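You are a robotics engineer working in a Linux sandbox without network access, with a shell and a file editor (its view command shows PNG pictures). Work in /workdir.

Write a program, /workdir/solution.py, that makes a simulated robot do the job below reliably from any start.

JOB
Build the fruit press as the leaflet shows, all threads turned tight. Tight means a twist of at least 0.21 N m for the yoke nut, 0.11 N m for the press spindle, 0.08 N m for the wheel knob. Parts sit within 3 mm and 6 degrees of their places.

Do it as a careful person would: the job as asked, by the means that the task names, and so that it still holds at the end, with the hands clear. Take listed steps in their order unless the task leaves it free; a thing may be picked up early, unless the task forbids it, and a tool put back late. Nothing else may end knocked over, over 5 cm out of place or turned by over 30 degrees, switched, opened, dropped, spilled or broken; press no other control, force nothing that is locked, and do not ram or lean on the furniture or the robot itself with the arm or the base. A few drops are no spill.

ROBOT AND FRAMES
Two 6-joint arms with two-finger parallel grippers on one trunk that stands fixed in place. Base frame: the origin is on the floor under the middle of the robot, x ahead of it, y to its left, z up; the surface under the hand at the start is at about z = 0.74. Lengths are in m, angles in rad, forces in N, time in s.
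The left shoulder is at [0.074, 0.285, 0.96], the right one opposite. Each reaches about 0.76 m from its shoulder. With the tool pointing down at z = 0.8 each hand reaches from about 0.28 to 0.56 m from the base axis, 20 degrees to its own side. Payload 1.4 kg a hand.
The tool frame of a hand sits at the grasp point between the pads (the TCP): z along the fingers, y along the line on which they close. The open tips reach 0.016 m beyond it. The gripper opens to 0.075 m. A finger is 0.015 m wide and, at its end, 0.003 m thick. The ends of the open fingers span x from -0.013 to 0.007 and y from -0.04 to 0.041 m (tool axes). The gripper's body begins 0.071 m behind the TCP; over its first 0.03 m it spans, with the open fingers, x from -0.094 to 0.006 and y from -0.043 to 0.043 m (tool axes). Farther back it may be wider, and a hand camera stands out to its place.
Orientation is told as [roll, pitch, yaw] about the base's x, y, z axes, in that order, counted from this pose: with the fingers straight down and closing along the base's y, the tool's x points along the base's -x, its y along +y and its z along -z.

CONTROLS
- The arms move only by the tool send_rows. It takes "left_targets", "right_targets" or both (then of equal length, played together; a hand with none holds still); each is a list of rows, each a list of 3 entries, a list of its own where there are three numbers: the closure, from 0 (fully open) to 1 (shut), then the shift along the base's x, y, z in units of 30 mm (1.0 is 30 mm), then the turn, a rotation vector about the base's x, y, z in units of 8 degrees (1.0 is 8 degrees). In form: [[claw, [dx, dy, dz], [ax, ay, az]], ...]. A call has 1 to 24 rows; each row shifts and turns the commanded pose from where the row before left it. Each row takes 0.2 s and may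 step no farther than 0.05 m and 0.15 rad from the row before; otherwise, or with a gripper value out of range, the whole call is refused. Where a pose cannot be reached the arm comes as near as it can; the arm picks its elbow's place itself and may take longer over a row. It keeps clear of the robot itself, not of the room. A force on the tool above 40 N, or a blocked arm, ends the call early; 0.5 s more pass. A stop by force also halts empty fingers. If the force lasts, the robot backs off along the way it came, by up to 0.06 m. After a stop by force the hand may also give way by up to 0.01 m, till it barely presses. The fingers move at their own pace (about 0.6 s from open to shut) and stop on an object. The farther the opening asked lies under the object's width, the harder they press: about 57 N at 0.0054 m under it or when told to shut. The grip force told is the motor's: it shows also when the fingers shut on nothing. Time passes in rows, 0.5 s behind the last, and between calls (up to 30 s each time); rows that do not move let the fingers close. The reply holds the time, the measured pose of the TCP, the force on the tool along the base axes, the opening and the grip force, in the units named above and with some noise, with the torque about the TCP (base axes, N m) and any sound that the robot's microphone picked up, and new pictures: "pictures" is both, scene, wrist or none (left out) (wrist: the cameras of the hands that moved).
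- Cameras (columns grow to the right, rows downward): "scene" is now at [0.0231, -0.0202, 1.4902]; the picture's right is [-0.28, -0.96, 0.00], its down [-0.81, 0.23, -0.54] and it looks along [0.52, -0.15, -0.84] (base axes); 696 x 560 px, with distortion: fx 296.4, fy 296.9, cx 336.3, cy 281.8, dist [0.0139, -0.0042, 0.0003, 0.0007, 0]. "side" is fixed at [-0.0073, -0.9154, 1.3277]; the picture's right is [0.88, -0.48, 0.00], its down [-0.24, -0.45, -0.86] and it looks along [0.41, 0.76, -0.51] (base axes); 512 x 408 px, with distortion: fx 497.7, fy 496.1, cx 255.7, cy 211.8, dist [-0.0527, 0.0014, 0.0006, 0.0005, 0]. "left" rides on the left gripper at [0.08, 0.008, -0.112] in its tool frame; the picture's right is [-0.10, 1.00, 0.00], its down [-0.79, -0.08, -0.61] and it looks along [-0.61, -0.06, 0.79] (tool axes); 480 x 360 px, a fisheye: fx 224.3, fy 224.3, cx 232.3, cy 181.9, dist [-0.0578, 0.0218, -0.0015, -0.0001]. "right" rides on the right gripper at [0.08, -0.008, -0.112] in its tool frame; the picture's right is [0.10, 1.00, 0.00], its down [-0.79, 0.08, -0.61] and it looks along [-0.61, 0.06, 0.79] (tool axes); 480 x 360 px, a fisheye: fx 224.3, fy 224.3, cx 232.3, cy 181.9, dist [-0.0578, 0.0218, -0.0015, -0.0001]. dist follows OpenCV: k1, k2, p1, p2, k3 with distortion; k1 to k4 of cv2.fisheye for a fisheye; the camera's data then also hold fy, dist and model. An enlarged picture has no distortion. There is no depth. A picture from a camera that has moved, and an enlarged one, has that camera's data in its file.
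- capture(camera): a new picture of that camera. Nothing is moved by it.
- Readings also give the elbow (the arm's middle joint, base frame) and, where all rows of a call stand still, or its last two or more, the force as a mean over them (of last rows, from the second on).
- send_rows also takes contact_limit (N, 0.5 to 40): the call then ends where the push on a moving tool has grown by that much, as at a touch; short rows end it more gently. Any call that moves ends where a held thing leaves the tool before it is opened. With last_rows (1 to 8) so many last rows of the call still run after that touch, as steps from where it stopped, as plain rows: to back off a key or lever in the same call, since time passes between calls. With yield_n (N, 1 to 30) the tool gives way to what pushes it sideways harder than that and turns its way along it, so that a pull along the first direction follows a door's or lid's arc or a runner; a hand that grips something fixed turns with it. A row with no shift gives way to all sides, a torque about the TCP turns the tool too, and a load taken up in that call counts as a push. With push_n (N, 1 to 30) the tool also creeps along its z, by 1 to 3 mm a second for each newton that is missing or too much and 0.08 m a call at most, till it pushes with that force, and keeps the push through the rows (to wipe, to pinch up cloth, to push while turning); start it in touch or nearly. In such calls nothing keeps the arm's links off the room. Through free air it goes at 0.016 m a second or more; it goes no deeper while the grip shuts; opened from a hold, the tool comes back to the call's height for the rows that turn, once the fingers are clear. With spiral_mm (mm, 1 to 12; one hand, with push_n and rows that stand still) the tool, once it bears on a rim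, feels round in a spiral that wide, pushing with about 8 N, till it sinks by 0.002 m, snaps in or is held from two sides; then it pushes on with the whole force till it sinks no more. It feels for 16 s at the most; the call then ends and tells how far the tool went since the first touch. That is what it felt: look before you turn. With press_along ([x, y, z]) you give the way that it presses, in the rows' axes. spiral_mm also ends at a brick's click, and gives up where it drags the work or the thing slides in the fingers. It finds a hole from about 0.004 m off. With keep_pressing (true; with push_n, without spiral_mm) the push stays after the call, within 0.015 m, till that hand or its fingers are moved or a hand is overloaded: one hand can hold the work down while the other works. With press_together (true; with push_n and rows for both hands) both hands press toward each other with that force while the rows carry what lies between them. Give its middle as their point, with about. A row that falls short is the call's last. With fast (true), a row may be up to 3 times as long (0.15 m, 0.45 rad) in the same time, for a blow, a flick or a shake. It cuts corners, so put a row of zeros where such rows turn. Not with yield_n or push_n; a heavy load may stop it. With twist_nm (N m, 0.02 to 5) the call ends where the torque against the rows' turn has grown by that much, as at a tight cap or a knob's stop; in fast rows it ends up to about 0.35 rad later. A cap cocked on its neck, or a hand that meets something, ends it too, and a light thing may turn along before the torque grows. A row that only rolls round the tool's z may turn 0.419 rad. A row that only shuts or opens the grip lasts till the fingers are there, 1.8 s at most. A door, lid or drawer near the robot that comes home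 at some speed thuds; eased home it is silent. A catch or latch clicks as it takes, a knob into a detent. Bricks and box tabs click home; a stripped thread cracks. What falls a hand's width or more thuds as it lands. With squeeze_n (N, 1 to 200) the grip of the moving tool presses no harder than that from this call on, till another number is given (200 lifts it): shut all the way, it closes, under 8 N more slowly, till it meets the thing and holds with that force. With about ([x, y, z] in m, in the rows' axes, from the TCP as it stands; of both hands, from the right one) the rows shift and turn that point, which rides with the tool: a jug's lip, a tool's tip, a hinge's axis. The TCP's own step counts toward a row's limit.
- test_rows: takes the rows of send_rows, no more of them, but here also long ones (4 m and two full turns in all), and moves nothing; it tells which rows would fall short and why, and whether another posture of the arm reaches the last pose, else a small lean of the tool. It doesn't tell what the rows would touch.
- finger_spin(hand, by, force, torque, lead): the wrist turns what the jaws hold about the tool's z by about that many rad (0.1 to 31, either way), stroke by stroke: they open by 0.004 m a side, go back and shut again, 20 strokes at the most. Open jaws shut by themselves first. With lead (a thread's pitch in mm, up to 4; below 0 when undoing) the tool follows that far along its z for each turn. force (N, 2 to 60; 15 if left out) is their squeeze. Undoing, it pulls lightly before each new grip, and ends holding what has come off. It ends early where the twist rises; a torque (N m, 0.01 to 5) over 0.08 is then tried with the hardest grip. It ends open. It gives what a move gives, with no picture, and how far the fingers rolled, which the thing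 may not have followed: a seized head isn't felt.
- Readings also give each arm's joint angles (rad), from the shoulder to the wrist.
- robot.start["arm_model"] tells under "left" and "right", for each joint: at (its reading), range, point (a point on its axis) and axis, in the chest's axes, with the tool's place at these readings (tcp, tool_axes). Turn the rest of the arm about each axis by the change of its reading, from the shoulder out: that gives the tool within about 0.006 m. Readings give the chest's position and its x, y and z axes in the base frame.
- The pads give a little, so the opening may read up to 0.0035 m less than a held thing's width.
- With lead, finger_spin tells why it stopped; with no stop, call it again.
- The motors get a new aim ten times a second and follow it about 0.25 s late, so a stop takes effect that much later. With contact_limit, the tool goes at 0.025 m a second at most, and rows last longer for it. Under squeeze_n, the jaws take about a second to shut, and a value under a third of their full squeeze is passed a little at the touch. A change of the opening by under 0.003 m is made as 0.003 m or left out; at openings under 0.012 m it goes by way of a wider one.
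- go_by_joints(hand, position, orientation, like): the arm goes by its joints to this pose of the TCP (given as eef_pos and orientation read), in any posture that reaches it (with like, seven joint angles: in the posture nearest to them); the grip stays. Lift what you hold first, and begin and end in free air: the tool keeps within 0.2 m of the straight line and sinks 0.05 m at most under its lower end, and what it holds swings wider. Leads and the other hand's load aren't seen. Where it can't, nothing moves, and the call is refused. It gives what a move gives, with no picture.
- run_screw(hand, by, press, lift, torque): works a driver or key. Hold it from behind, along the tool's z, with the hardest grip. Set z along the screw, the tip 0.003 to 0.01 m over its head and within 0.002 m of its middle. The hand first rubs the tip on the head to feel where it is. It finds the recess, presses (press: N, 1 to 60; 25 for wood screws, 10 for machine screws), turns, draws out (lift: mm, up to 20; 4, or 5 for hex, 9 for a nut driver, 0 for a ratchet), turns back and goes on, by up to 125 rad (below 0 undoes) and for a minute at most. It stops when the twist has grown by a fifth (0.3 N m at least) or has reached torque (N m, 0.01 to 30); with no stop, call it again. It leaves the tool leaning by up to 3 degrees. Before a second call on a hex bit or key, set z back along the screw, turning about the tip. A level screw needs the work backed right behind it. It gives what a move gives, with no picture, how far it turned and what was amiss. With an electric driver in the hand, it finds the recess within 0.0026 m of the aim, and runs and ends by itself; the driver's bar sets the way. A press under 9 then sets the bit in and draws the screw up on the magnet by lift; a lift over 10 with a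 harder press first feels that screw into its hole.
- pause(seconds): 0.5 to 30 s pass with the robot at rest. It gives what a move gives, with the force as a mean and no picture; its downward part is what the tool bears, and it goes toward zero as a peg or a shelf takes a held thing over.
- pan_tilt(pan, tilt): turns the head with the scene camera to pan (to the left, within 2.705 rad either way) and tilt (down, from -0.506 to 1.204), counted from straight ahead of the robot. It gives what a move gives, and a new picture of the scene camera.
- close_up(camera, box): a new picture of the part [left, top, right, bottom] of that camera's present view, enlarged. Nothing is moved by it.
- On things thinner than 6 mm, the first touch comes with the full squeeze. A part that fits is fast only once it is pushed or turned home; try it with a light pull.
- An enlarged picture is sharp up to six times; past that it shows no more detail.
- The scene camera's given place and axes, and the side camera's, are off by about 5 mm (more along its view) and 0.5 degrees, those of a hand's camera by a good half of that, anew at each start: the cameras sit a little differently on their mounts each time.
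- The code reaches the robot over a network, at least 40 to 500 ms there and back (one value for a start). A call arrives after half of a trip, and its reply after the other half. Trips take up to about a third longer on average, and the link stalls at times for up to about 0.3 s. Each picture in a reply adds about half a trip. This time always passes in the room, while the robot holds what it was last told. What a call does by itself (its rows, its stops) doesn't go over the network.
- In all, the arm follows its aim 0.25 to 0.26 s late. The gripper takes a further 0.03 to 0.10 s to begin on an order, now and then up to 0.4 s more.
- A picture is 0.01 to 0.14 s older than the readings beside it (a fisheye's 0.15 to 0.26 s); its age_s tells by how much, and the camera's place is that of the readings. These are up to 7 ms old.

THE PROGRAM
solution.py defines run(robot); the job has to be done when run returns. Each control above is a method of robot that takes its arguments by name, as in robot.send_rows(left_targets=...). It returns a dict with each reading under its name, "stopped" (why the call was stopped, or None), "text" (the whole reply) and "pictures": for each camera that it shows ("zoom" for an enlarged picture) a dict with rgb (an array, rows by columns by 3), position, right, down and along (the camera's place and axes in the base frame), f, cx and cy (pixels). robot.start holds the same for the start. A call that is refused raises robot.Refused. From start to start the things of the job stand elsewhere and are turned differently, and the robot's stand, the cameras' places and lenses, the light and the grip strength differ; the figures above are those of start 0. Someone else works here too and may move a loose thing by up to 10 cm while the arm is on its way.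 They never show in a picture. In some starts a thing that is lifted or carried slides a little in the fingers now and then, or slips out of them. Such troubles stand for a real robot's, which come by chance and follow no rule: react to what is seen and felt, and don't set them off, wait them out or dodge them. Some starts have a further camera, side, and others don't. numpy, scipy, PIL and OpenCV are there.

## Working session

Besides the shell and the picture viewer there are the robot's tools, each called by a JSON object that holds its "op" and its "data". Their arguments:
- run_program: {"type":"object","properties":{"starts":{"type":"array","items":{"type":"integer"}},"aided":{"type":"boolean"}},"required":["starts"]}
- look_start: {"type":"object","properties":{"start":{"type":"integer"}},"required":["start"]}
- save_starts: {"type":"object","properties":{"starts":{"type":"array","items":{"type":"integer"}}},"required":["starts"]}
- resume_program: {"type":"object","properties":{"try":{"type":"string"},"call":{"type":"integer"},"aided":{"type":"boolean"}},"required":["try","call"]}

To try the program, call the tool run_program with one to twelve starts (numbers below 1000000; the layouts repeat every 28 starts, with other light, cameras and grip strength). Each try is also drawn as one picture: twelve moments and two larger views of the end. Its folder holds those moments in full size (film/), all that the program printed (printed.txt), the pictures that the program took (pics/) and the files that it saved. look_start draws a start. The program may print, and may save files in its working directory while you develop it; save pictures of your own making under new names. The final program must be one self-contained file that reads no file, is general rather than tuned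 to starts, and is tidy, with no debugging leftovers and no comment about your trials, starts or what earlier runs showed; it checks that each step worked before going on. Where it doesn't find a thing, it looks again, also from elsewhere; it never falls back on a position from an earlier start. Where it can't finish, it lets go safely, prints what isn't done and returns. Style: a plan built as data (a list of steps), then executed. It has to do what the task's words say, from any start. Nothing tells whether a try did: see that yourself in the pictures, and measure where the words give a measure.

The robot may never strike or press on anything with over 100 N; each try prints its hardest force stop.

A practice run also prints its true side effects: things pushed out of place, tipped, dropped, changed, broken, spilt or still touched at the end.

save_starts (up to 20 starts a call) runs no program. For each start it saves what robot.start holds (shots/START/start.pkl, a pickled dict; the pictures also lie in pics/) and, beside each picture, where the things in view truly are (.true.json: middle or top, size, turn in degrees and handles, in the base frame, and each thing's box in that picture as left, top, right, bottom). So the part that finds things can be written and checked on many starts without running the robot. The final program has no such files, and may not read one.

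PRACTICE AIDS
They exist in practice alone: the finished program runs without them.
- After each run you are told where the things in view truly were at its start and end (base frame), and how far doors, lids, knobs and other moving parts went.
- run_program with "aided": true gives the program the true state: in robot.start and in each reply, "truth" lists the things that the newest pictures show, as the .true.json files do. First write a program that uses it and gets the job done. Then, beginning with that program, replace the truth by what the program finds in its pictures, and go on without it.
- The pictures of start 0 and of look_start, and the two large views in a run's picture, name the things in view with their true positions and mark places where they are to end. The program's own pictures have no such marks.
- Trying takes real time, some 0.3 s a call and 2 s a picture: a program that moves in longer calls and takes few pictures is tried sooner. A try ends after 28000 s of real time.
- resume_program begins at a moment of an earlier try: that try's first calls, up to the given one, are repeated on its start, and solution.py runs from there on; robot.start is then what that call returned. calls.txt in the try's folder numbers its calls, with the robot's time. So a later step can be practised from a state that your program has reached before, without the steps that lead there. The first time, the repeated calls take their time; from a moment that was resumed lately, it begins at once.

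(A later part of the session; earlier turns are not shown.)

```bash
cd /workdir; cat src/j_job.py
```

```text
# ---------------------------------------------------------------- doing the steps

class Missing(Failed):
    """A thing is not where it was thought to be."""

    def __init__(self, thing):
        super().__init__(f'the {thing.name} is not where it was')
        self.thing = thing


class Job:
    PARKED = {'left': np.array([-0.35, -0.3, 0.97, 1.37, 0, 0]), 'right': np.array([0, -0.3, 0.97, 1.37, 0, 0])}
    HOLD_DOUBTS = (doubt((1.5, 0.5, 0.3), (1, 2, 1)), doubt((1.5, 0.7, 3), (2, 6, 2)))      # as taken; after a slide
    HOVER, PRESS, TUG, MOST_MISHAPS = 5 * MM, 3 * MM, 12 * MM, 6
    TORQUE_MARGIN, WRIST_FRICTION = 1.5, 0.1
    PROBES = [(0, 0), (0, 0)] + [radius * heading(2.4 * k)[:2] for k, radius in enumerate(np.sqrt(np.linspace(0.5, 6, 22)))]

    def __init__(self, robot):
        self.world, self.arms = World(), [Arm(robot, hand) for hand in HANDS]
        self.head, self.planner = Head(robot, self.world), Planner(self.world, self.arms)
        self.base_near, self.base_moves = False, 0

    # ---- getting about

    def go(self, arm, T, opening, exact):
        for _ in range(4):
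            with contextlib.suppress(FellShort):
                if route := self.planner.route(arm, T, opening):
                    up, across, down = route
                    if up:
                        arm.follow(up)
                    if opening:
                        arm.set_opening(opening)
                    arm.way_out = down[0]
                    return arm.arrive(across + down[:-1], T) if exact else arm.follow(across + down, exact=False)
                if arm.way_out is None:
                    break
                arm.back_out()
        raise Failed(f'the {arm.hand} arm finds no clear way')

    def travel(self, arm, T, opening=None):
        for other in self.arms:
            if other is not arm:
                self.park(other)
        self.go(arm, T, opening, True)

    def park(self, arm):
        if not arm.parked:
            self.go(arm, arm.calibration.pose_at(self.PARKED[arm.hand]), None, False)
            arm.parked = True

    # ---- looking

    def look(self, arm, wanted=(), points=None, half=100):
        """Takes a picture with the hand's camera and learns from it where the hand, its load and the things are."""
        view = arm.picture(points, half)
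        camera = arm.calibration.freedom(arm.motors, arm.sides)
        view.pose, view.screens = arm.pose @ arm.mount, arm.screens()
        if arm.held:
            self.find_load(arm, view)
            view.screens.append(Item(arm.held.kind.shape, arm.pose @ arm.hold, rides=True))
        fit = self.world.fit(view, camera, wanted)
        if fit:
            mine = fit.columns[camera]
            arm.calibration.learn(arm.sides, camera, fit.amounts[mine], fit.covariance[mine, mine])
            moved, view.pose = arm.pose @ arm.mount @ inv(view.pose), arm.pose @ arm.mount
            for item in view.screens:
                item.pose = moved @ item.pose
        return view

    def find_load(self, arm, view):
        """Measures how the thing in the hand lies there."""
        if arm.emptied:
            raise Blocked(f'the {arm.held.name} has slipped out of the {arm.hand} hand')
        kind, bar = arm.held.kind, 0.0
        pivot = arm.pose @ pose(PAD, ry(np.arctan2(arm.hold[0, 2], arm.hold[2, 2])))
        sight_line = apply(inv(pivot), view.pose[:3, 3])
        ways = np.eye(6)                # it shifts across the line of sight, along the closing line, and downward
        ways[:3, 0], ways[:3, 2] = np.cross([0, 1, 0], sight_line) / norm(sight_line), pivot[2, :3] * [1, 0, 1]
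        for slid, hold in enumerate((arm.first_hold, arm.hold)):
            spread = (ways * self.HOLD_DOUBTS[slid])[:, :5 if kind is STAVE else 6]
            item = Item(kind.shape, arm.pose @ hold, (Freedom(pivot, spread),))
            fit = Fit(view, [item], None, view.screens)
            in_view = fit.count()
            fit.search()
            if item.fits and item.weakest > bar and item.seen > 0.75 * in_view and np.abs(fit.amounts).max() < 3.3:
                arm.hold = inv(arm.pose) @ fit.pose_of(item)
                arm.first_hold = arm.hold if slid else arm.first_hold
                if item.weakest > 0.58:
                    return
            bar = min(item.weakest, 0.5) + 0.12

    def sight(self, arm, thing, points):
        """A look that has to show the thing, or something that rests on it. In the rack, a stave may show faintly."""
        def shows(points, share):
            for link in thing.stack:
                link.loosen(share)
            view = self.look(arm, thing.stack, points)
            if thing.doubt[5] > 20 * DEG:
                self.world.find_turn(thing, view)
            if thing.kind.flips and thing.trace is not None and not thing.support:
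                self.world.find_side(thing, view)
            return (any(other.shown for other in self.world.things if thing in other.stack)
                    or share > 1 and thing.support is self.world.rack and thing.support.shown and not thing.absent)
        if not (shows(points, 0.4) or shows(points, 1.5) or (shows(None, 3) and shows(points, 0.4))):
            raise Missing(thing)

    def calibrate(self, arm):
        """Looks at the things on the arm's side from a few places, which shows the errors of its joints."""
        if arm.calibration.looks >= 2:
            return
        near = sorted(self.world.located(), key=lambda thing: norm(thing.middle - SHOULDER[arm.hand]))
        middle = np.mean([thing.middle for thing in near[:4] + 3 * [self.world.base] if thing.located], 0)
        for side in (0, 0.9, -0.9, 0.4, -0.4):
            T = self.planner.outlook(arm, middle, side)
            if T is not None and arm.calibration.looks < 3:
                self.travel(arm, T, 0.07)
                if not arm.mount_known:
                    arm.find_fingers()
                self.look(arm)
        if arm.calibration.looks < 2:
            raise Failed(f'the {arm.hand} camera does not show the parts')

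    def prepare(self):
        for arm in self.arms:
            arm.find_fingers()
            arm.follow(np.linspace(arm.joints, self.PARKED[arm.hand], 14)[1:], exact=False)
            arm.parked = True
        self.head.survey()
        self.search()
        if not self.world.base.located:
            raise Failed('the press base cannot be found')

    def search(self, views=()):
        """Looks with the hands' cameras for what is missing: from all sides where it got lost, and then around."""
        world, views = self.world, list(views)
        traces = [thing.trace for thing in world.missing() if thing.trace is not None]
        middles = traces or [thing.middle for thing in world.located()]
        grid = sorted((point for point in ground_grid(0.15) if point[0] > 0.15
                       and any(norm(point[:2] - middle[:2]) < 0.25 for middle in middles)),
                      key=lambda point: min([norm(point - trace) for trace in traces], default=point[0]))
        for side, point in [(side, None) for side in (0, 1.2, -1.2, 0.6) if traces] + [(0, point) for point in grid]:
            if not world.missing():
                return
            if point is None:
                point = np.r_[np.mean([thing.trace for thing in world.missing() if thing.trace is not None] or traces, 0)[:2],
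                              TABLE_Z + 0.02]
            side += self.planner.whim * self.planner.chance.uniform(-0.3, 0.3)
            arm = next((arm for arm in sorted(self.arms, key=lambda arm: norm(point - SHOULDER[arm.hand]))
                        if self.planner.outlook(arm, point, side) is not None), None)
            if arm:
                with contextlib.suppress(Failed):
                    self.calibrate(arm)
                    self.travel(arm, self.planner.outlook(arm, point, side), 0.07)
                    self.look(arm)
                    views.append(self.look(arm, (), point[None], 135))
                    world.find_missing(views[:1] + views[1:][-3:])

    def find_again(self, suspect=None):
        """Checks the loose things and the one that a hand has missed, and looks for all that are not where they were.

        One that shows nowhere else is taken to be in its place still, unless it may have fallen over."""
        for arm in self.arms:
            self.park(arm)
        view, gone = self.head.check(suspect.stack if suspect else ())
        gone |= {suspect} if suspect and suspect.astray else set()
        before = [(thing, thing.support, thing.local) for thing in gone if not thing.astray]
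        for thing, middle in [(thing, thing.middle) for thing in gone]:
            thing.lose(middle)
        self.world.find_missing([view])
        self.search([view])
        for thing, support, local in before:
            if thing.local is None and not (support is self.world.rack and thing.absent):
                thing.support, thing.local, thing.astray = support, local, False

    # ---- taking and putting

    def close_in(self, thing, grasp):
        """Brings the open fingers to a thing; gives the pose aimed at, or None where what it sees calls for a new plan."""
        arm, hold = grasp.arm, inv(grasp.pose) @ thing.pose
        if arm.calibration.looks < 2:
            self.calibrate(arm)
            return None

        def over(height):
            return raised(thing.pose @ inv(hold), height)
        terrain = self.world.terrain()
        high = self.planner.headroom(arm, over(0), grasp.opening, terrain)
        wide, narrow = (self.planner.rise(apply(over(0), hand_clouds(grasp.opening)[0]), terrain, margin) for margin in (15, 6))
        low = min(wide - 5 * MM, max(high, narrow))
        self.travel(arm, over(max(low, high)), grasp.opening)
        self.look(arm)
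        for _ in range(3):
            self.sight(arm, thing, np.vstack([apply(thing.pose, thing.kind.shape.skin[::5]), arm.pose[:3, 3]]))
            change = twist_of(inv(grasp.pose) @ over(0))
            if norm(change[:3]) > 15 * MM or norm(change[3:]) > 7 * DEG or joint_room(arm.joints_for(over(0))) < -0.01:
                return None
            miss = arm.miss(over(low))
            arm.settle(over(low), 0.3 * grasp.gap)
            if miss < 2 * grasp.gap:
                break
        arm.follow(arm.straight(over(0), 8 * MM), still=1)
        arm.resume(0.5)
        arm.settle(over(0), 3 * MM)
        if arm.miss(over(0)) > 4.5 * MM:
            raise Blocked(f'the fingers do not get around the {thing.name}')
        return over(0)

    def reach_for(self, thing, grasp):
        """Shuts the fingers on a thing; gives its pose in the hand, or None as close_in does."""
        arm, T = grasp.arm, self.close_in(thing, grasp)
        if T is None:
            return None
        arm.jaws(0)
        aside = apply(inv(arm.pose) @ T, PAD) - PAD
        if not -4.5 * MM < arm.opening - grasp.width < 2.5 * MM:
            arm.jaws(grasp.opening)
            raise Missing(thing)
        return shifted(inv(T) @ thing.pose, aside * [1, 0, 1])

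    def rake(self, thing, hook, shift):
        """Sets the shut fingers behind an edge of a thing and draws it over the table."""
        arm, T = hook.arm, self.close_in(thing, hook)
        if T is not None:
            arm.follow(arm.straight(shifted(T, shift), 5 * MM), lead=arm.lead_for(arm.joints, -UP), still=1)
            moved = (arm.pose[:3, 3] - T[:3, 3]) * [1, 1, 0]
            thing.put(shifted(thing.pose, moved * (1 - hook.gap / norm(shift))), None, ON_TABLE)
            thing.loosen(3)
            self.let_go(thing, hook)

    def caught(self, arm, T):
        """Whether something holds the load, with the hand at T, against a light tug each way along the line of sight."""
        for side, leeway in ((-1, 0.6), (1, 0.6), (0, 0.4)):
            arm.follow(arm.straight(shifted(T, side * self.TUG * heading(yaw_of(T))), 4 * MM), still=1)
            if norm(arm.pose[:2, 3] - T[:2, 3]) > leeway * self.TUG:
                return False
        return True

    def put(self, thing, move):
        """Sets the thing in the hand down in its place, feeling it through each gate on the way, and lets go."""
        arm, grasp, place, shape = move.give.arm, move.give, move.place, thing.kind.shape
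        rise = self.planner.rise(apply(place.entry, shape.skin), self.world.terrain())
        gates = [(gate, play) for gate, play in place.gates if gate < rise] or [(0, 5 * MM)]
        deepest = max(7 * MM, 0.14 * norm(shape.skin[:, :2], axis=1).max())

        def over(height, aside=(0, 0)):
            return self.planner.holding(arm, shifted(place.entry @ move.fold, np.r_[aside, height]), grasp)

        def height():
            return (arm.pose @ arm.hold)[2, 3] - place.entry[2, 3]

        def look(height):
            points = apply(place.entry @ move.fold, shape.skin[::5])
            points = np.vstack([points + UP * height, points, apply(arm.pose @ arm.hold, shape.skin[::5])])
            points = np.vstack([points[points[:, 2] < points[:, 2].min() + height + 0.03], arm.pose[:3, 3]])
            if place.support:
                self.sight(arm, place.support.stack[0], points)
            else:
                self.look(arm, (), points)

        def enter(gate, play):
            depth = min(deepest, gate + self.PRESS)
            for attempt, probe in enumerate(self.PROBES):
                aside = np.array(probe) * min(play, 1.2 * MM)
                if attempt % 3 == 0 and (play < 3 * MM or attempt):
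                    arm.settle(over(gate + self.HOVER), 2 * MM)
                    look(gate + self.HOVER)
                arm.come_down(over(gate - depth, aside), depth + 9 * MM)
                if gate < 2 * MM or height() < gate - min(depth - 3.5 * MM, gate / 2):
                    return aside
            raise Failed(f'the {thing.name} does not go in')

        def centre():
            for attempt in range(4):
                if attempt % 2 == 0:
                    look(0)
                off = ((arm.pose @ arm.hold) - place.entry)[:3, 3] * [1, 1, 0]
                if norm(off) < 0.8 * MM:
                    return
                nudged = shifted(arm.calibration.pose_at(arm.target), -off * min(0.8, 2 * MM / norm(off)))
                arm.follow(arm.straight(nudged), still=1)

        top = gates[0][0] + self.HOVER
        high = max(top, self.planner.headroom(arm, over(0), arm.opening, self.world.terrain()))
        self.travel(arm, over(high))
        for attempt in range(4):
            look(height())
            aside = [enter(gate, play) for gate, play in gates][-1]
            for press in (self.PRESS, 3 * self.PRESS):
                if height() > MM or press == self.PRESS:
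                    arm.follow(arm.straight(over(-press, aside), 4 * MM), still=1)
            is_down = height() < (9 if not place.support else 7 if attempt and not place.thread else 2.5) * MM
            if is_down and (not place.thread or gates[0][0] > 0.01 or self.caught(arm, over(-self.PRESS, aside))):
                break
            arm.lift(top + self.HOVER + 3 * self.PRESS, 5 * MM)
        else:
            raise Failed(f'the {thing.name} does not go all the way down')
        if place.support and gates[-1][1] > 1.3 * MM:
            centre()
        T = turned_about(place.entry @ move.fold, place.entry[:3, 3], yaw_of(arm.pose @ arm.hold @ inv(place.entry @ move.fold))
                         ) if place.thread else place.pose @ move.fold
        thing.put(T, place.support, place.slack)
        thing.astray = False
        if thing.kind is SPINDLE and not grasp.firm:
            thing.forget_turn()
        hold, arm.held = arm.hold, None
        if place.thread and tilt_of(grasp.pose) < 25 * DEG:
            self.tighten(thing, place, grasp, T @ inv(hold))
        else:
            self.let_go(thing, grasp)

    def tighten(self, thing, place, grasp, start):
        try:
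            self.screw(thing, place, grasp, start)
        finally:
            self.let_go(thing, grasp)

    def screw(self, thing, place, grasp, start):
        """Turns a thing down its thread till it is tight. The hand holds it at start, and turns back between strokes."""
        arm, thread, axis, first = grasp.arm, place.thread, place.pose[:3, 3], thing.pose
        sweep, travel, flat = self.planner.sweep(arm, start, axis, -1), first[2, 3] - axis[2], np.pi / 3
        angle = behind = 0.0        # how far the hand is turned, and how much farther the thing is

        def sunk(angle):
            return np.clip((angle + behind - np.pi) / (2 * np.pi) * thread.pitch, 0, max(travel, 0))

        def hand_at(angle, lift=0.0):
            return raised(turned_about(start, axis, -angle), lift - sunk(angle))

        def arc(to, step, lift):
            angles = np.linspace(angle, to, int(abs(to - angle) / step) + 2)[1:]
            return list(arm.joints_for(np.array([hand_at(between, lift) for between in angles])))

        snug = False
        while behind < (travel / thread.pitch + 4) * 2 * np.pi:
            before, free = angle, behind > 0 and travel - sunk(sweep) > thread.pitch + MM
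            path = arc(min(sweep, angle + 0.5), 0.05, 0) if snug else arc(
                sweep, 0.41 if free else 0.145, -self.PRESS * (behind < 2 * np.pi))
            try:
                arm.follow(path, exact=False, jaws=0, fast=bool(free),
                           twist_nm=self.TORQUE_MARGIN * thread.torque + self.WRIST_FRICTION)
                stopped = False
            except Blocked:
                stopped = True
            angle = wrap(yaw_of(start @ inv(arm.pose)) - np.pi / 2) + np.pi / 2
            thing.put(raised(turned_about(first, axis, -angle - behind), -sunk(angle)), place.support, place.slack)
            if arm.opening < grasp.width - 5 * MM:
                raise Blocked(f'the fingers have lost the {thing.name}')
            if snug and stopped and angle - before < 0.3:
                thing.tight = True
                thing.forget_turn()
                return
            snug, back = stopped, flat * ((angle + 0.15) // flat)
            if back > 0 and angle > sweep - 0.5:
                start = raised(start, grasp.pose[2, 3] - start[2, 3])
                path = arc(angle - back, 0.41, 6 * MM)
                angle, behind = angle - back, behind + back
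                arm.follow([*path[:-1], *arm.descent(hand_at(angle), 6 * MM)],
                           exact=False, jaws=grasp.opening, fast=True, still=1)
                arm.settle(hand_at(angle), 3 * MM)
        raise Failed(f'the {thing.name} does not get tight')

    def let_go(self, thing, grasp):
        """Opens the hand, lifts it off the thing and looks at that."""
        arm = grasp.arm
        arm.relax()
        arm.jaws(grasp.opening)
        arm.lift(self.planner.rise(apply(arm.pose, hand_clouds(arm.opening)[0]), self.world.terrain(), 15))
        self.sight(arm, thing, apply(thing.pose, thing.kind.shape.skin[::5]))

    def carry(self, thing, move):
        """Makes a move. Where the thing cannot be put in its place, it goes back to where it came from."""
        arm, width = move.take.arm, move.take.width
        hold = self.reach_for(thing, move.take)
        if hold is None:
            return
        origin = next((home for home in self.world.homes(thing) if self.sits(thing, home)), Place(thing.support, thing.local))
        arm.held, arm.held_width, arm.hold, arm.first_hold, thing.local = thing, width, hold, hold, None
        thing.bound, thing.tight = move.place, False
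        try:
            self.put(thing, move)
        except Failed:
            if arm.held and not arm.emptied and tilt_of(origin.pose) < 5 * DEG:
                self.put(thing, Move(move.take, move.take, origin, 0))
            raise

    def go_on_screwing(self, thing, place):
        grasp = self.planner.turning_grasp(thing)
        hold = self.reach_for(thing, grasp)
        if hold is not None:
            self.tighten(thing, place, grasp, thing.pose @ inv(hold))

    # ---- the base

    def bring_base_near(self):
        """One move toward having the base where the hands reach over it."""
        base, self.base_moves = self.world.base, self.base_moves + 1
        for goal, in_way in self.planner.sites() if self.base_moves < 16 else ():
            grasp = self.planner.pull(goal, in_way)
            if grasp and not in_way:
                return self.pull(grasp, goal[:3, 3] - base.pose[:3, 3])
            way = [(BASE.shape, blend(base.pose, goal, share)) for share in np.linspace(0, 1, 7)]
            if move := grasp and self.planner.move_aside(in_way[0], way, goal[:3, 3]):
                return self.carry(in_way[0], move)
        self.base_near = True

    def pull(self, grasp, shift):
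        """Drags the base by its rim, with a pull that grows till it follows."""
        arm, base = grasp.arm, self.world.base
        if self.reach_for(base, grasp) is None:
            return
        start, before, way = arm.pose, base.pose, shift / norm(shift)
        force, most, done = 4.0, 22.0, [0.0]
        while done[-1] < norm(shift) - 5 * MM and len(done) < 50 and most > 8:
            aim = min(done[-1] + 0.015, norm(shift))
            joints = arm.joints_for(shifted(start, way * aim))
            try:
                arm.follow([joints], lead=arm.lead_for(joints, way * force + UP * 4), still=1)
            except Blocked:
                most = force - 1.5
            moved = arm.pose[:3, 3] - start[:3, 3]
            base.put(shifted(before, moved * [1, 1, 0]), None, ON_TABLE)
            done.append(moved @ way)
            force = min(most, force + (aim - done[-1] - 2 * MM) * 130)
            if moved[2] > 3.5 * MM or force == most and done[-1] < done[-5:][0] + 3 * MM:
                break
        base.loosen(2)
        self.let_go(base, grasp)
        if (base.pose - before)[:3, 3] @ way < min(0.3 * norm(shift), 0.02):
            raise Blocked('the press base does not follow')

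    # ---- the steps

    def sits(self, thing, place):
        if not thing.located or thing.support is not place.support:
            return False
        off = inv(place.local) @ thing.local
        askew = abs(wrap(yaw_of(off), 2 * np.pi / thing.kind.folds)) if thing.kind.looks and not place.thread else 0
        return norm(off[:3, 3] * [1, 1, 0.7 if place.thread else 1]) < 2.8 * MM and max(tilt_of(off), askew) < 5.5 * DEG

    @staticmethod
    def on_thread(thing, place):
        if not (place.thread and thing.support is place.support):
            return False
        off = inv(place.local) @ thing.local
        return norm(off[:2, 3]) < 4 * MM and off[2, 3] < place.thread.travel + 2 * MM

    def left(self, step):
        """The things of a step that are not yet as it wants them."""
        if not step.places:
            return [] if self.base_near else step.things
        return [thing for thing in step.things
                if not any(self.sits(thing, place) and (thing.tight or not place.thread) for place in step.places)]

    def advance(self, thing, step):
        """Makes the next move that brings a thing on."""
        if not thing.located:
            raise Missing(thing)
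        free = [place for place in step.places if not any(
            self.sits(other, place) or self.on_thread(other, place) for other in step.things if other is not thing)]
        started = [place for place in free if self.on_thread(thing, place)]
        rivals = [other for other in self.left(step) if other.located and other is not thing and not other.astray
                  and not any(self.on_thread(other, place) for place in step.places)]
        if not step.places:
            self.bring_base_near()
        elif started:
            self.go_on_screwing(thing, started[0])
        elif move := self.planner.move(thing, free, rivals):
            self.carry(thing, move)
        else:
            self.rake(thing, *self.planner.rake(thing))

    def empty_hands(self):
        """Lowers what a hand still holds onto whatever is under it, and lets go."""
        for arm in self.arms:
            if arm.held:
                thing, terrain = arm.held, self.world.terrain()
                if not arm.emptied:
                    with contextlib.suppress(Failed):
                        drop = terrain.above(apply(arm.pose, arm.cloud()), 1).min()
                        arm.follow(arm.straight(raised(arm.pose, -max(drop, 0)), 8 * MM), still=1)
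                thing.lose(apply(arm.pose @ arm.hold, thing.kind.shape.centre))
                arm.held = None
                arm.relax()
                arm.jaws(arm.held_width + 8 * MM)
                arm.lift(0.04)

    def recover(self, mishap):
        """Gets the hands empty and finds out where the things are that the mishap has put in doubt."""
        self.empty_hands()
        if isinstance(mishap, Missing) and mishap.thing.located:
            self.find_again(mishap.thing)
        elif isinstance(mishap, Missing):
            self.world.suspect_elsewhere(mishap.thing.stack[0])
            self.find_again()
        elif any(thing.trace is not None for thing in self.world.missing()):
            self.find_again()

    def do(self, step):
        """Does a step, and goes on till it has seen it done. A thing that gives trouble waits for the others."""
        order = sorted(step.things, key=lambda thing: norm(thing.middle - self.world.base.middle) if thing.located else 1)
        mishaps, mishap, thing = dict.fromkeys(order, 0), None, order[0]
        for _ in range(14 + 6 * len(order)):
            try:
                if mishap:
                    self.recover(mishap)
                mishap, left = None, self.left(step)
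                if not left:
                    return
                thing = min(left, key=lambda thing: (mishaps[thing] + self.world.buried(thing), order.index(thing)))
                self.planner.whim = min(0.7 * mishaps[thing], 2.5)
                self.advance(thing, step)
            except Failed as trouble:
                print(f'Trying again: {trouble}.')
                mishap = trouble
                mishaps[thing] += 1
                self.base_near |= mishaps[thing] > 3        # it will have to do where it stands
                if mishaps[thing] > self.MOST_MISHAPS:
                    raise
        raise Failed(f'too many attempts to {step.text}')

    def retire(self):
        """Gets the hands empty and clear."""
        for action in (self.empty_hands, *(lambda arm=arm: self.park(arm) for arm in self.arms)):
            with contextlib.suppress(Failed, self.head.robot.Refused):
                action()
```

```bash
cd /workdir; cat src/h_arm.py; cat src/k_plan.py
```

```text
# ---------------------------------------------------------------- the hand

PAD = np.array([0.5, 0, -10]) * MM      # the middle of the pads
WIDEST = 75 * MM
FINGER_SECTIONS = ((-16, 4, 2.8), (0, 17, 5), (12, 29, 8), (30, 47, 14), (41, 64, 17), (50, 95, 21),
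                   (70, 95, 26))        # z, back edge, thickness
FINGER_OUTLINE = np.array([(35, 0, 28), (25.1, 0, 14), (17.8, 0, 2), (9.2, 0, -8), (4, 0, -13.6), (-7, 0, -13.6),
                           (-7, 2.7, -13.6), (-7, 3.7, -8), (-7, 5, -1), (-7, 6.2, 6), (-7, 7.7, 14), (-7, 11.9, 24)])


def finger_shape(side):
    return Shape([hull([(x, side * y, z) for z, back, thickness in pair for x in (-7, back) for y in (0, thickness)])
                  for pair in zip(FINGER_SECTIONS, FINGER_SECTIONS[1:])])


FINGERS = {side: finger_shape(side) for side in (-1, 1)}
FINGER_TIPS = {side: Shape(FINGERS[side].solids[:1]).cloud(2.5 * MM) for side in (-1, 1)}
FINGER_BACKS = {side: Shape(FINGERS[side].solids[1:]).cloud(6 * MM) for side in (-1, 1)}
PALM = Shape([prism(rectangle(100, 86), 70, 101, place=at(44), show=''), prism(30, 101, 190, place=at(44), show='')])
CAMERA = Shape([prism(rectangle(34, 44), 108, 140, place=at(-86)), prism(rectangle(84, 20), 112, 130, place=at(-28))])
PALM_CLOUD = np.vstack([PALM.cloud(9 * MM), CAMERA.cloud(7 * MM)])


@functools.lru_cache(maxsize=64)
def hand_clouds(opening):
    """Points on the fingertips, and on the rest of the hand."""
    tips, backs = (np.vstack([cloud[side] + [0, side * opening / 2, 0] for side in cloud])
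                   for cloud in (FINGER_TIPS, FINGER_BACKS))
    return tips, np.vstack([backs, PALM_CLOUD])


def clears_robot(hand, joints, opening):
    """Whether the robot will let the hand go there; it goes by the motors to keep it off its body and the upper arm."""
    T, (_, shoulder, elbow, *_), _ = chain(hand, joints)
    points = apply(T, np.vstack(hand_clouds(opening))[::3])
    along = ((points - shoulder) @ (elbow - shoulder) / UPPER_ARM ** 2).clip(0, 1)
    return (norm(points - shoulder - np.outer(along, elbow - shoulder), axis=1).min() > 0.055
            and all(solid.depth(points).max() < -margin * MM for solid, margin in zip(ROBOT.shape.solids, (5, 18, 18))))


# ---------------------------------------------------------------- an arm

class Calibration:
    """Where a hand truly is at given motor angles: a Kalman filter on the arm's errors, fed by the hand's camera."""
    OFFSET, PLAY, SCALE, DRIFT, STAND, TOOL = (slice(6 * k, 6 * k + 6) for k in range(6))
    MIDDLE, PIVOT = np.array([0, 0.3, 1.5, 1.2, 0, 0]), pose((0.45, -0.1, TABLE_Z))
    WANDER = np.array([2, 2.5, 3, 4, 4, 4]) * 1e-3

    def __init__(self, hand):
        self.hand, self.last, self.looks = hand, self.MIDDLE, 0
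        self.errors = np.zeros(36)
        self.errors[self.PLAY] = np.array([-2, -0.5, -2, -2, -2, -2]) * 1e-3
        self.covariance = np.diag(np.r_[np.array([1.2, 1.2, 1.5, 2.5, 2.5, 2.5]) * DEG, [0.003] * 6, [0.008] * 6,
                                        self.WANDER, doubt((6, 6, 1.5), (0.1, 0.1, 0.5)), doubt(1, 0.3)] ** 2)

    def _stand(self):
        return self.PIVOT @ offset(self.errors[self.STAND]) @ inv(self.PIVOT)

    def _true(self, joints):
        e = self.errors
        return joints + e[self.OFFSET] + e[self.DRIFT] + e[self.SCALE] * (joints - self.MIDDLE)

    def pose_at(self, joints):
        return self._stand() @ forward(self.hand, self._true(joints)) @ offset(self.errors[self.TOOL])

    def joints_for(self, T):
        true = inverse(self.hand, inv(self._stand()) @ T @ inv(offset(self.errors[self.TOOL])))
        return true - (self._true(true) - true) / (1 + self.errors[self.SCALE])

    def freedom(self, motors, sides):
        """Readies the filter for a picture; gives how far the hand may be from where it is thought to be."""
        kept = np.ones(36)
        kept[self.DRIFT] = 0.9 * np.exp(-norm(motors - self.last) / 0.6)
        self.errors, self.covariance, self.last = self.errors * kept, self.covariance * np.outer(kept, kept), motors
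        self.covariance[self.DRIFT, self.DRIFT] += np.diag(self.WANDER ** 2 * (1 - kept[self.DRIFT] ** 2))
        joints = motors + self.errors[self.PLAY] * sides
        T = self.pose_at(joints)
        J = np.kron(np.eye(2), T[:3, :3].T) @ jacobian(self.hand, self._true(joints))
        self._rates = np.hstack([J, J * sides, J * (joints - self.MIDDLE), J, adjoint(inv(T) @ self.PIVOT), np.eye(6)])
        return Freedom(T, np.linalg.cholesky(self._rates @ self.covariance @ self._rates.T
                                             + np.diag(doubt(0.1, 0.03) ** 2)))

    def learn(self, sides, free, amounts, covariance):
        """Takes in the fit of the freedom that was given out last."""
        gain = self.covariance @ self._rates.T @ inv(free.spread).T
        seen = free.motion(amounts) @ free.pivot
        for _ in range(2):
            miss = twist_of(inv(self.pose_at(self.last + self.errors[self.PLAY] * sides)) @ seen)
            self.errors = self.errors + gain @ np.linalg.solve(free.spread, miss)
        self.covariance = self.covariance - gain @ (np.eye(6) - covariance) @ gain.T
        self.looks += 1


class Blocked(Failed):
    """A move ended early."""


class FellShort(Blocked):
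    """The arm could not follow the way that it was told."""


class Arm:
    """Moves one arm. Friction and play make each joint trail its command on the side it last moved from."""
    FRICTION = np.array([5, 15, 12, 9, 7, 7]) * 1e-3        # rad
    STIFFNESS = np.array([80, 80, 80, 10, 10, 10])          # N m / rad
    BACK_OFF = np.array([6, 8, 8, 10, 10, 10]) * 1e-3       # rad

    def __init__(self, robot, hand):
        self.robot, self.hand, self.calibration = robot, hand, Calibration(hand)
        self.sides, self.closure, self.parked, self.mount_known = np.zeros(6), 0.0, False, False
        self.held = self.held_width = None      # the thing in the hand, and its width between the pads
        self.hold = self.first_hold = None      # its pose in the hand: as last seen, and as it was taken
        self.take(robot.start)
        self.target = self.farthest = self.joints
        self.aim = self.unladen_aim = forward(hand, self.motors)        # the command, with and without a load's sag
        self.lens = View(robot.start['pictures'][hand])
        self.mount = self.told_mount = inv(self.aim) @ self.lens.pose
        self.way_out = None                     # the joint angles from which it last came down

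    def take(self, reply):
        roll, pitch, yaw = reply[f'{self.hand}_orientation']
        self.motors = inverse(self.hand, pose(reply[f'{self.hand}_eef_pos'], rz(yaw) @ ry(pitch) @ rx(roll)))
        self.opening = reply[f'{self.hand}_width']
        self.force, self.moment = (np.array(reply[f'{self.hand}_{name}']) for name in ('force', 'moment'))
        return reply

    @property
    def play(self):
        return self.calibration.errors[Calibration.PLAY]

    @property
    def joints(self):
        return self.motors + self.play * self.sides

    @property
    def pose(self):
        return self.calibration.pose_at(self.joints)

    @property
    def emptied(self):
        """Whether the thing that it held has slipped out."""
        return self.held is not None and self.opening < self.held_width - 4.5 * MM

    def joints_for(self, T):
        return self.calibration.joints_for(T)

    def _rows(self, command, fast):
        """The rows from the present aim to the pose at these motor angles."""
        goal = forward(self.hand, within_reach(command, 0.08))
        shift, turn = goal[:3, 3] - self.aim[:3, 3], rlog(goal[:3, :3] @ self.aim[:3, :3].T)
        count = int(max(norm(shift) / 0.0495, norm(turn) / 0.149) / (3 if fast else 1)) + 1
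        self.aim, self.unladen_aim = goal, pose(self.unladen_aim[:3, 3] + shift, rexp(turn) @ self.unladen_aim[:3, :3])
        return [[self.closure, (shift / count / 0.03).tolist(), (turn / count / (8 * DEG)).tolist()]] * count

    def _command(self, joints, lead=0.0):
        return joints + (self.FRICTION - self.play) * self.sides + lead

    def lead_for(self, joints, force):
        """How far the commands have to lead these joint angles for the hand to push with that force."""
        return jacobian(self.hand, joints)[:3].T @ force / self.STIFFNESS

    def _send(self, rows, lead=0.0, **options):
        for first in range(0, len(rows), 24):
            reply = self.take(self.robot.send_rows(**{f'{self.hand}_targets': rows[first:first + 24]}, **options))
            if reply['stopped'] or 'out of reach' in reply['text']:
                goal = self.calibration.pose_at(self.target)
                self.resume(1.0, 0.0 if reply['stopped'] else lead)
                self.unladen_aim = self.aim
                if reply['stopped']:
                    self.take(self.robot.pause(seconds=1))
                    raise Blocked(f"the {self.hand} arm {reply['stopped']}")
                if self.miss(goal) > 0.015 or np.any(lead):
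                    raise FellShort(f'the {self.hand} arm falls short')
                return

    def resume(self, share, lead=0.0):
        """After a move through free air: takes the place where the arm came to rest as that of its command."""
        self.aim = blend(self.aim, forward(self.hand, self._command(self.joints, lead)), share)
        self.target = self.farthest = self.joints
        if not self.held:
            self.unladen_aim = self.aim

    def relax(self):
        """Stays in place, but neither pushes nor bears a load any longer."""
        self.aim, self.target, self.farthest = self.unladen_aim, self.joints, self.joints
        self.follow([self.joints])

    def _rest(self):
        return [self.closure, [0, 0, 0], [0, 0, 0]]

    def follow(self, path, exact=True, lead=0.0, still=0, jaws=None, **options):
        """Goes through these joint angles, after setting the jaws. lead is added to the commands, to bear a force."""
        rows, self.parked = [], False
        if jaws is not None:
            self.set_opening(jaws)
            rows.append(self._rest())
        for joints in path:
            sides = np.where((joints - self.farthest) * self.sides < -0.002, -self.sides, self.sides)
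            sides = np.where(sides == 0, np.sign(joints - self.target), sides)
            self.farthest = np.where((joints - self.farthest) * sides > 0, joints, self.farthest)
            turned, self.sides = (sides != self.sides).any(), sides
            if turned and exact:
                rows += self._rows(self._command(self.target, lead), options.get('fast'))
            rows += self._rows(self._command(joints, lead), options.get('fast'))
            self.target = joints
        self._send(rows + [self._rest()] * still, lead=lead, **options)

    def straight(self, T, step=0.02, start=()):
        """The joint angles along a straight way to T from the last target, or from the end of the path start."""
        start = self.calibration.pose_at([self.target, *start][-1])
        twist = twist_of(inv(start) @ T)
        count = int(max(norm(twist[:3]) / step, norm(twist[3:]) / 0.1)) + 1
        path = self.joints_for(np.array([blend(start, T, (k + 1) / count) for k in range(count)]))
        if joint_room(path[-1]) < -0.05:
            raise Failed(f'the {self.hand} arm does not reach that far')
        return list(path[joint_room(path) >= -0.05])

    def line_up(self, T, height, step, beyond=0.0):
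        """The joint angles from T straight up by that height, or till the arm is that far beyond its reach."""
        heights = np.linspace(0, height, int(np.ceil(height / step - 1e-6)) + 1)
        line = self.joints_for(np.array([raised(T, z) for z in heights]))
        return [line[0], *within_reach(line[1:1 + np.argmax(np.r_[joint_room(line[1:]), -9] < -beyond)])]

    def lift(self, height, step=8 * MM):
        self.follow(self.line_up(self.calibration.pose_at(self.target), max(height, 0), step, 0.2)[1:], still=1)

    def back_out(self):
        """Goes back up to where it came down from."""
        top, self.way_out = self.way_out, None
        self.lift(self.calibration.pose_at(top)[2, 3] - self.pose[2, 3])
        self.follow(np.linspace(self.target, top, 8)[1:], exact=False)

    def run_up(self, T):
        """The last two steps to T, such that each joint arrives the way it will go on when the hand is lowered."""
        joints = self.joints_for(T)
        onward = self.joints_for(raised(T, -0.01)) - joints
        sides = np.where(np.abs(onward) > 0.002, np.sign(onward), [1, 1, 1, -1, -1, 1])
        return [joints - sides * self.BACK_OFF, joints]

    def miss(self, T):
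        """How far the pads, and what they hold, are from where they would be with the hand at T."""
        points = np.vstack([PAD, apply(self.hold, self.held.kind.shape.skin[::9])]) if self.held else PAD[None]
        return norm(apply(self.pose, points) - apply(T, points), axis=1).max()

    def arrive(self, path, T):
        """Goes along the path and on to T, which is in free air."""
        self.follow([*path, *self.run_up(T)], exact=False, still=1)
        self.resume(0.4 if self.miss(T) < 2.5 * MM else 0.8)

    def descent(self, T, height):
        """The joint angles from that height over T slowly down to T."""
        line = self.line_up(T, height, 3 * MM, 0.03)
        return [self.run_up(self.calibration.pose_at(line[-1]))[0], *line[::-1]]

    def come_down(self, T, height=12 * MM):
        """Goes to that height over T, and from there down to T."""
        descent = self.descent(T, height)
        top, now = self.calibration.pose_at(descent[1]), self.calibration.pose_at(self.target)
        below = top[2, 3] - now[2, 3]
        way = self.line_up(now, below, max(6 * MM, below / 4), 0.03)[1:] if below > 4 * MM else []
        self.follow([*way, *self.straight(top, start=way[-1:])[:-1], *descent], still=1)

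    def settle(self, T, tolerance, tries=2):
        """Brings the hand to T, which is in free air, till it is within the tolerance."""
        for _ in range(tries):
            if self.miss(T) > tolerance:
                self.come_down(T)
                self.resume(0.3 if self.miss(T) < 2.5 * MM else 0.7)

    def set_opening(self, opening):
        """Takes effect with the next move."""
        self.closure = float(np.clip(1 - opening / WIDEST, 0, 1))

    def jaws(self, opening):
        self.set_opening(opening)
        self._send([self._rest()])

    def cloud(self, opening=None):
        """Points all over the hand and what it holds."""
        held = [apply(self.hold, self.held.kind.shape.skin)] if self.held else []
        return np.vstack([*hand_clouds(opening or self.opening), *held])

    def screens(self):
        """The hand itself, which hides a part of its camera's view."""
        T = self.pose
        return [Item(PALM, T, rides=True)] + [Item(FINGERS[side], T @ pose((0, side * self.opening / 2, 0)), rides=True)
                                              for side in FINGERS]

    def picture(self, points, half):
        """A picture of the hand's camera: the whole, or an enlarged one of that many px around these points."""
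        if points is None:
            view = View(self.robot.capture(camera=self.hand)['pictures'][self.hand])
        else:
            self.lens.pose = self.pose @ self.mount
            pixels, room = self.lens.project(points), np.array([165, 150]) - half
            middle = np.clip((pixels.min(0) + pixels.max(0)) / 2, self.lens.centre - room, self.lens.centre + room)
            box = np.r_[middle - half, middle + half].tolist()
            view = View(self.robot.close_up(camera=self.hand, box=box)['pictures']['zoom'])
        self.motors = inverse(self.hand, view.pose @ inv(self.told_mount))
        view.pose = self.pose @ self.mount
        return view

    def find_fingers(self):
        """Measures how the camera sits on the hand, by the outline of the fingers."""
        self.jaws(0.07)
        view = self.picture(np.array([apply(self.pose, (0, side * 0.04, 0)) for side in FINGERS]), 80)
        outlines = [Item(Shape([wire((FINGER_OUTLINE + [0, self.opening / MM / 2, 0]) * [1, side, 1])]), self.pose)
                    for side in FINGERS]
        camera = freedom(view.pose, (2, 2, 3), 0.2)
        fit = Fit(view, outlines, camera).search()
        if min(item.match for item in outlines) > 0.55:
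            self.mount, self.mount_known = inv(self.pose) @ fit.moved(camera) @ view.pose, True


# ---------------------------------------------------------------- the plan

@dataclass
class Step:
    text: str
    things: list
    places: list                # each thing goes to one of these that is still free; with none, to within reach


def make_plan(world):
    """The steps of the leaflet, in its order."""
    def places(support, poses, gates_mm, thread=None):
        return [Place(support, local, tuple(np.array(gates_mm) * MM), thread) for local in poses]
    base, sieve, spindle = world.base, world.sieve, world.spindle
    pocket_depth, cap_top = SIEVE_TOP - SIEVE_FLOOR, DISH_FLOOR + SIEVE_FLOOR + BLOCK_TOP - CAP_SOCKET + CAP_HEIGHT
    pockets = places(sieve, around(10, at(STAVE_RING, z=SIEVE_FLOOR)), [(STAVE_LENGTH, 4), (pocket_depth, 1)])
    studs = places(base, around(2, at(POST_X, z=NUT_SEAT)), [(NUT_LEAD_IN, 1.2)],
                   Thread(0.21, (STUD_TOP - NUT_LEAD_IN - NUT_SEAT) * MM, 1.5 * MM))
    spindle_thread = Thread(0.11, (POST_SHOULDER + BUSH_TOP - THREAD_FOOT - SPINDLE_LEAD_IN - cap_top) * MM, 4 * MM)
    knob_thread = Thread(0.08, (SPINDLE_TOP - KNOB_LEAD_IN - HEX_TOP - WHEEL_TOP) * MM, 1.25 * MM)
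    return [
        Step('stand the base where the hands reach over it', [base], []),
        Step('lay the sieve in the dish', [sieve], places(base, [at(z=DISH_FLOOR)], [(4.1, 1.5)])),
        Step('stand the ten staves in the pockets', world.staves, pockets),
        Step('set the hoop over the staves', [world.hoop],
             places(sieve, [at(z=SIEVE_FLOOR + STAVE_LENGTH - HOOP_SKIRT)], [(HOOP_SKIRT, 1.5)])),
        Step('lower the block into the basket', [world.block],
             places(sieve, [at(z=SIEVE_FLOOR)], [(STAVE_LENGTH + 3, 3), (pocket_depth, 2.5)])),
        Step('set the cap on the block', [world.cap],
             places(world.block, [at(z=BLOCK_TOP - CAP_SOCKET)], [(CAP_SOCKET, 1)])),
        Step('lay the yoke on the posts', [world.yoke],
             places(base, [at(z=POST_SHOULDER)], [(STUD_TOP - POST_SHOULDER, 0.6)])),
        Step('screw the two nuts tight', world.nuts, studs),
        Step('screw the spindle down tight', [spindle],
             places(base, [at(z=cap_top)], [(THREAD_FOOT + SPINDLE_LEAD_IN, 1)], spindle_thread)),
        Step('set the wheel on the spindle', [world.wheel],
             places(spindle, [at(z=HEX_TOP)], [(SPINDLE_TOP - HEX_TOP, 2.5), (SQUARE_TOP - HEX_TOP, 0.6)])),
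        Step('screw the knob tight', [world.knob],
             places(spindle, [at(z=HEX_TOP + WHEEL_TOP)], [(KNOB_LEAD_IN, 1.2)], knob_thread))]


def run(robot):
    job = Job(robot)
    plan = make_plan(job.world)
    try:
        job.prepare()
        for step in plan:
            job.do(step)
            print(f'Done: {step.text}.')
    except Exception as trouble:
        print(f'Stopped: {trouble}.')
    job.retire()
    undone = [step.text for step in plan if job.left(step)]
    print('Not done: ' + '; '.join(undone) if undone else 'The press is built.')
```

```bash
cd /workdir; cat src/b_solids.py
```

```text
# ---------------------------------------------------------------- solid models (given in mm, kept in m)

EDGE_STEP = 1.2 * MM


def polygon(corners, apothem, phase=0.0):
    """A regular polygon; one of its sides faces the direction phase."""
    angles = phase + (np.arange(corners) + 0.5) * 2 * np.pi / corners
    return np.c_[np.cos(angles), np.sin(angles)] * apothem / np.cos(np.pi / corners)


def rectangle(length, width):
    return np.array([[1, 1], [-1, 1], [-1, -1], [1, -1]]) * [length / 2, width / 2]


def at(x=0.0, y=0.0, z=0.0, R=None):
    return pose(np.array([x, y, z]) * MM, R)


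def line_points(a, b):
    count = max(1, int(norm(b - a) / EDGE_STEP))
    points = a + np.outer((np.arange(count) + 0.5) / count, b - a)
    return np.c_[points, np.tile((b - a) / norm(b - a), (count, 1))]


def outline_points(outline, z):
    if np.isscalar(outline):
        count = max(12, int(2 * np.pi * outline / EDGE_STEP))
        angles = np.arange(count) * 2 * np.pi / count
        c, s = np.cos(angles), np.sin(angles)
        return np.c_[outline * c, outline * s, np.full(count, z), -s, c, np.zeros(count)]
    corners = np.c_[outline, np.full(len(outline), z)]
    return np.vstack([line_points(a, b) for a, b in zip(corners, np.roll(corners, -1, 0))])


def side_planes(outline, inscribed):
    if np.isscalar(outline):
        corners = 12 if outline < 10 * MM else 32
        outline = polygon(corners, outline * (np.cos(np.pi / corners) if inscribed else 1))
    along = np.roll(outline, -1, 0) - outline
    normals = np.c_[along[:, 1], -along[:, 0]] / norm(along, axis=1, keepdims=True)
    return np.c_[normals, np.zeros(len(outline)), -(normals * outline).sum(1)]


@dataclass
class Solid:
    """A convex body less an optional convex hole, both as planes (n, d) with n.p + d < 0 inside."""
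    planes: np.ndarray
    hole: np.ndarray
    edges: np.ndarray        # rows of a point and a direction, on edges that show in pictures
    skin: np.ndarray         # points on its surface
    barrel: tuple = None     # ends and radius of a round side, whose outline depends on the view

    def __post_init__(self):
        self.centre = (self.skin.min(0) + self.skin.max(0)) / 2
        self.radius = norm(self.skin - self.centre, axis=1).max()

    def mark(self, radius, places):
        """Adds the edges of round holes that only need to be seen."""
        rim = outline_points(radius * MM, 0)
        self.edges = np.vstack([self.edges] + [np.c_[apply(place, rim[:, :3]), rim[:, 3:]] for place in places])

    def moved(self, T):
        edges = np.c_[apply(T, self.edges[:, :3]), self.edges[:, 3:] @ T[:3, :3].T]
        return Solid(self.planes @ inv(T), None if self.hole is None else self.hole @ inv(T), edges,
                     apply(T, self.skin), self.barrel and (*apply(T, self.barrel[:2]), self.barrel[2]))

    def depth(self, points):
        """About how deep the points lie inside; below zero outside."""
        depth = -(points @ self.planes[:, :3].T + self.planes[:, 3]).max(1)
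        return depth if self.hole is None else np.minimum(depth, (points @ self.hole[:, :3].T + self.hole[:, 3]).max(1))

    def heights(self, T, x, y):
        """With the solid at T: the height of its top over the points (x, y), or -inf where it is not."""
        def sides(planes):
            planes = planes @ inv(T)
            return x[..., None] * planes[:, 0] + y[..., None] * planes[:, 1] + planes[:, 3], planes[:, 2]
        level, slope = sides(self.planes)
        z = -level / np.where(np.abs(slope) < 1e-6, 1e-6, slope)
        top = np.where(slope > -1e-6, z, np.inf).min(-1)
        there = top > np.where(slope <= -1e-6, z, -np.inf).max(-1)
        if self.hole is not None and abs(T[2, 2]) > 0.99:
            level, slope = sides(self.hole)
            there &= (level + np.where(there, top, 0)[..., None] * slope).max(-1) > 0
        return np.where(there, top, -np.inf)

    def hides(self, points, eye):
        """Which of the points it hides from the eye."""
        def span(planes, margin):
            start = points @ planes[:, :3].T + planes[:, 3] + margin
            rate = planes[:, :3] @ eye + planes[:, 3] + margin - start
            crossing = -start / np.where(np.abs(rate) < 1e-9, 1e-9, rate)
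            return (np.where(rate <= -1e-9, crossing, 0).max(1).clip(0),
                    np.where(rate > -1e-9, crossing, 1).min(1).clip(max=1))
        enter, leave = span(self.planes, 0.15 * MM)
        inside = (leave - enter).clip(0)
        if self.hole is not None:
            hole_enter, hole_leave = span(self.hole, -0.15 * MM)
            inside -= (np.minimum(leave, hole_leave) - np.maximum(enter, hole_enter)).clip(0)
        return inside * norm(points - eye, axis=1) > 0.1 * MM


def prism(outline, z0, z1, hole=None, place=None, show='tbsTBS'):
    """An upright prism of a polygon or a circle (its radius).

    show names the edges to look for in pictures: top, bottom and side, in capitals those of the hole."""
    z0, z1 = z0 * MM, z1 * MM
    edges, skin, barrel = [np.zeros((0, 6))], [], None
    for shape, letters in ((outline, 'tbs'), (hole, 'TBS')):
        if shape is None:
            continue
        shape = shape * MM
        edges += [outline_points(shape, z) for z, letter in zip((z1, z0), letters) if letter in show]
        skin += [outline_points(shape, z)[::3, :3] for z in np.linspace(z0, z1, 2 + int((z1 - z0) / 0.006))]
        if letters[2] in show and not np.isscalar(shape):
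            edges += [line_points(np.r_[corner, z0], np.r_[corner, z1]) for corner in shape]
        elif letters[2] == 's' and 's' in show:
            barrel = (UP * z0, UP * z1, shape)
    planes = np.vstack([side_planes(outline * MM, True), [0, 0, 1, -z1], [0, 0, -1, z0]])
    solid = Solid(planes, None if hole is None else side_planes(hole * MM, False), np.vstack(edges), np.vstack(skin),
                  barrel)
    return solid if place is None else solid.moved(place)


def hull(corners):
    """The convex hull of the corners, with no edges to look for."""
    corners = np.array(corners, float) * MM
    planes = np.unique(ConvexHull(corners).equations.round(7), axis=0)
    skin = np.vstack([line_points(a, b)[::4, :3] for a, b in itertools.combinations(corners, 2)] + [corners])
    skin = skin[(skin @ planes[:, :3].T + planes[:, 3]).max(1) > -0.2 * MM]
    skin = skin[np.unique((skin / 0.004).round(), axis=0, return_index=True)[1]]
    return Solid(planes, None, np.zeros((0, 6)), np.vstack([skin, corners]))


def wire(corners):
    """A line through the corners that shows in pictures and hides nothing."""
    edges = np.vstack([line_points(a * MM, b * MM) for a, b in zip(corners, corners[1:])])
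    return Solid(np.array([[0.0, 0, 0, 1]]), None, edges, edges[:, :3])


class Shape:
    """A rigid union of solids, with its origin in the middle of its foot.

    evidence: the share of its edges that a picture has to show, in all and in the direction that shows worst."""

    def __init__(self, solids, evidence=(0.48, 0.36)):
        self.solids, self.evidence = solids, evidence
        self.edges = np.vstack([solid.edges for solid in solids])
        self.skin = np.vstack([solid.skin for solid in solids])
        self.centre = (self.skin.min(0) + self.skin.max(0)) / 2
        self.radius = norm(self.skin - self.centre, axis=1).max()
        self.height = self.skin[:, 2].max()

    def cloud(self, step):
        """Points all over its surface, about that far apart."""
        grid = np.stack(np.meshgrid(*map(np.arange, self.skin.min(0) + 1e-4, self.skin.max(0), [step] * 3)), -1)
        grid = grid.reshape(-1, 3)
        depth = np.max([solid.depth(grid) for solid in self.solids], 0)
        points = np.vstack([self.skin[::-1], grid[(depth > 0) & (depth < step)]])
        return points[np.unique((points / step * 1.3).round(), axis=0, return_index=True)[1]]

    def lying(self, R):
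        """The pose in which it lies on the ground, turned by R, with its middle over the origin."""
        skin = self.skin @ R.T
        return pose(-np.r_[(R @ self.centre)[:2], skin[:, 2].min()], R)

    def edges_from(self, eye):
        rows = [self.edges]
        for low, high, radius in (solid.barrel for solid in self.solids if solid.barrel):
            axis = (high - low) / norm(high - low)
            toward = eye - low - axis * np.dot(eye - low, axis)
            cosine = radius / max(norm(toward), 1e-9)
            if cosine < 0.7:
                toward /= norm(toward)
                for side in (-1, 1):
                    out = radius * (cosine * toward + side * np.sqrt(1 - cosine ** 2) * np.cross(axis, toward))
                    rows.append(line_points(low + out, high + out))
        return np.vstack(rows)

    def hides(self, points, eye):
        rays = points - eye
        rays /= norm(rays, axis=1, keepdims=True)
        hidden = np.zeros(len(points), bool)

        def passing(thing, among):
            toward = thing.centre - eye
            return among[toward @ toward - (rays[among] @ toward) ** 2 < thing.radius ** 2]
        near = passing(self, np.arange(len(points)))
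        for solid in self.solids if len(near) else ():
            some = passing(solid, near[~hidden[near]])
            if len(some):
                hidden[some] = solid.hides(points[some], eye)
        return hidden
```

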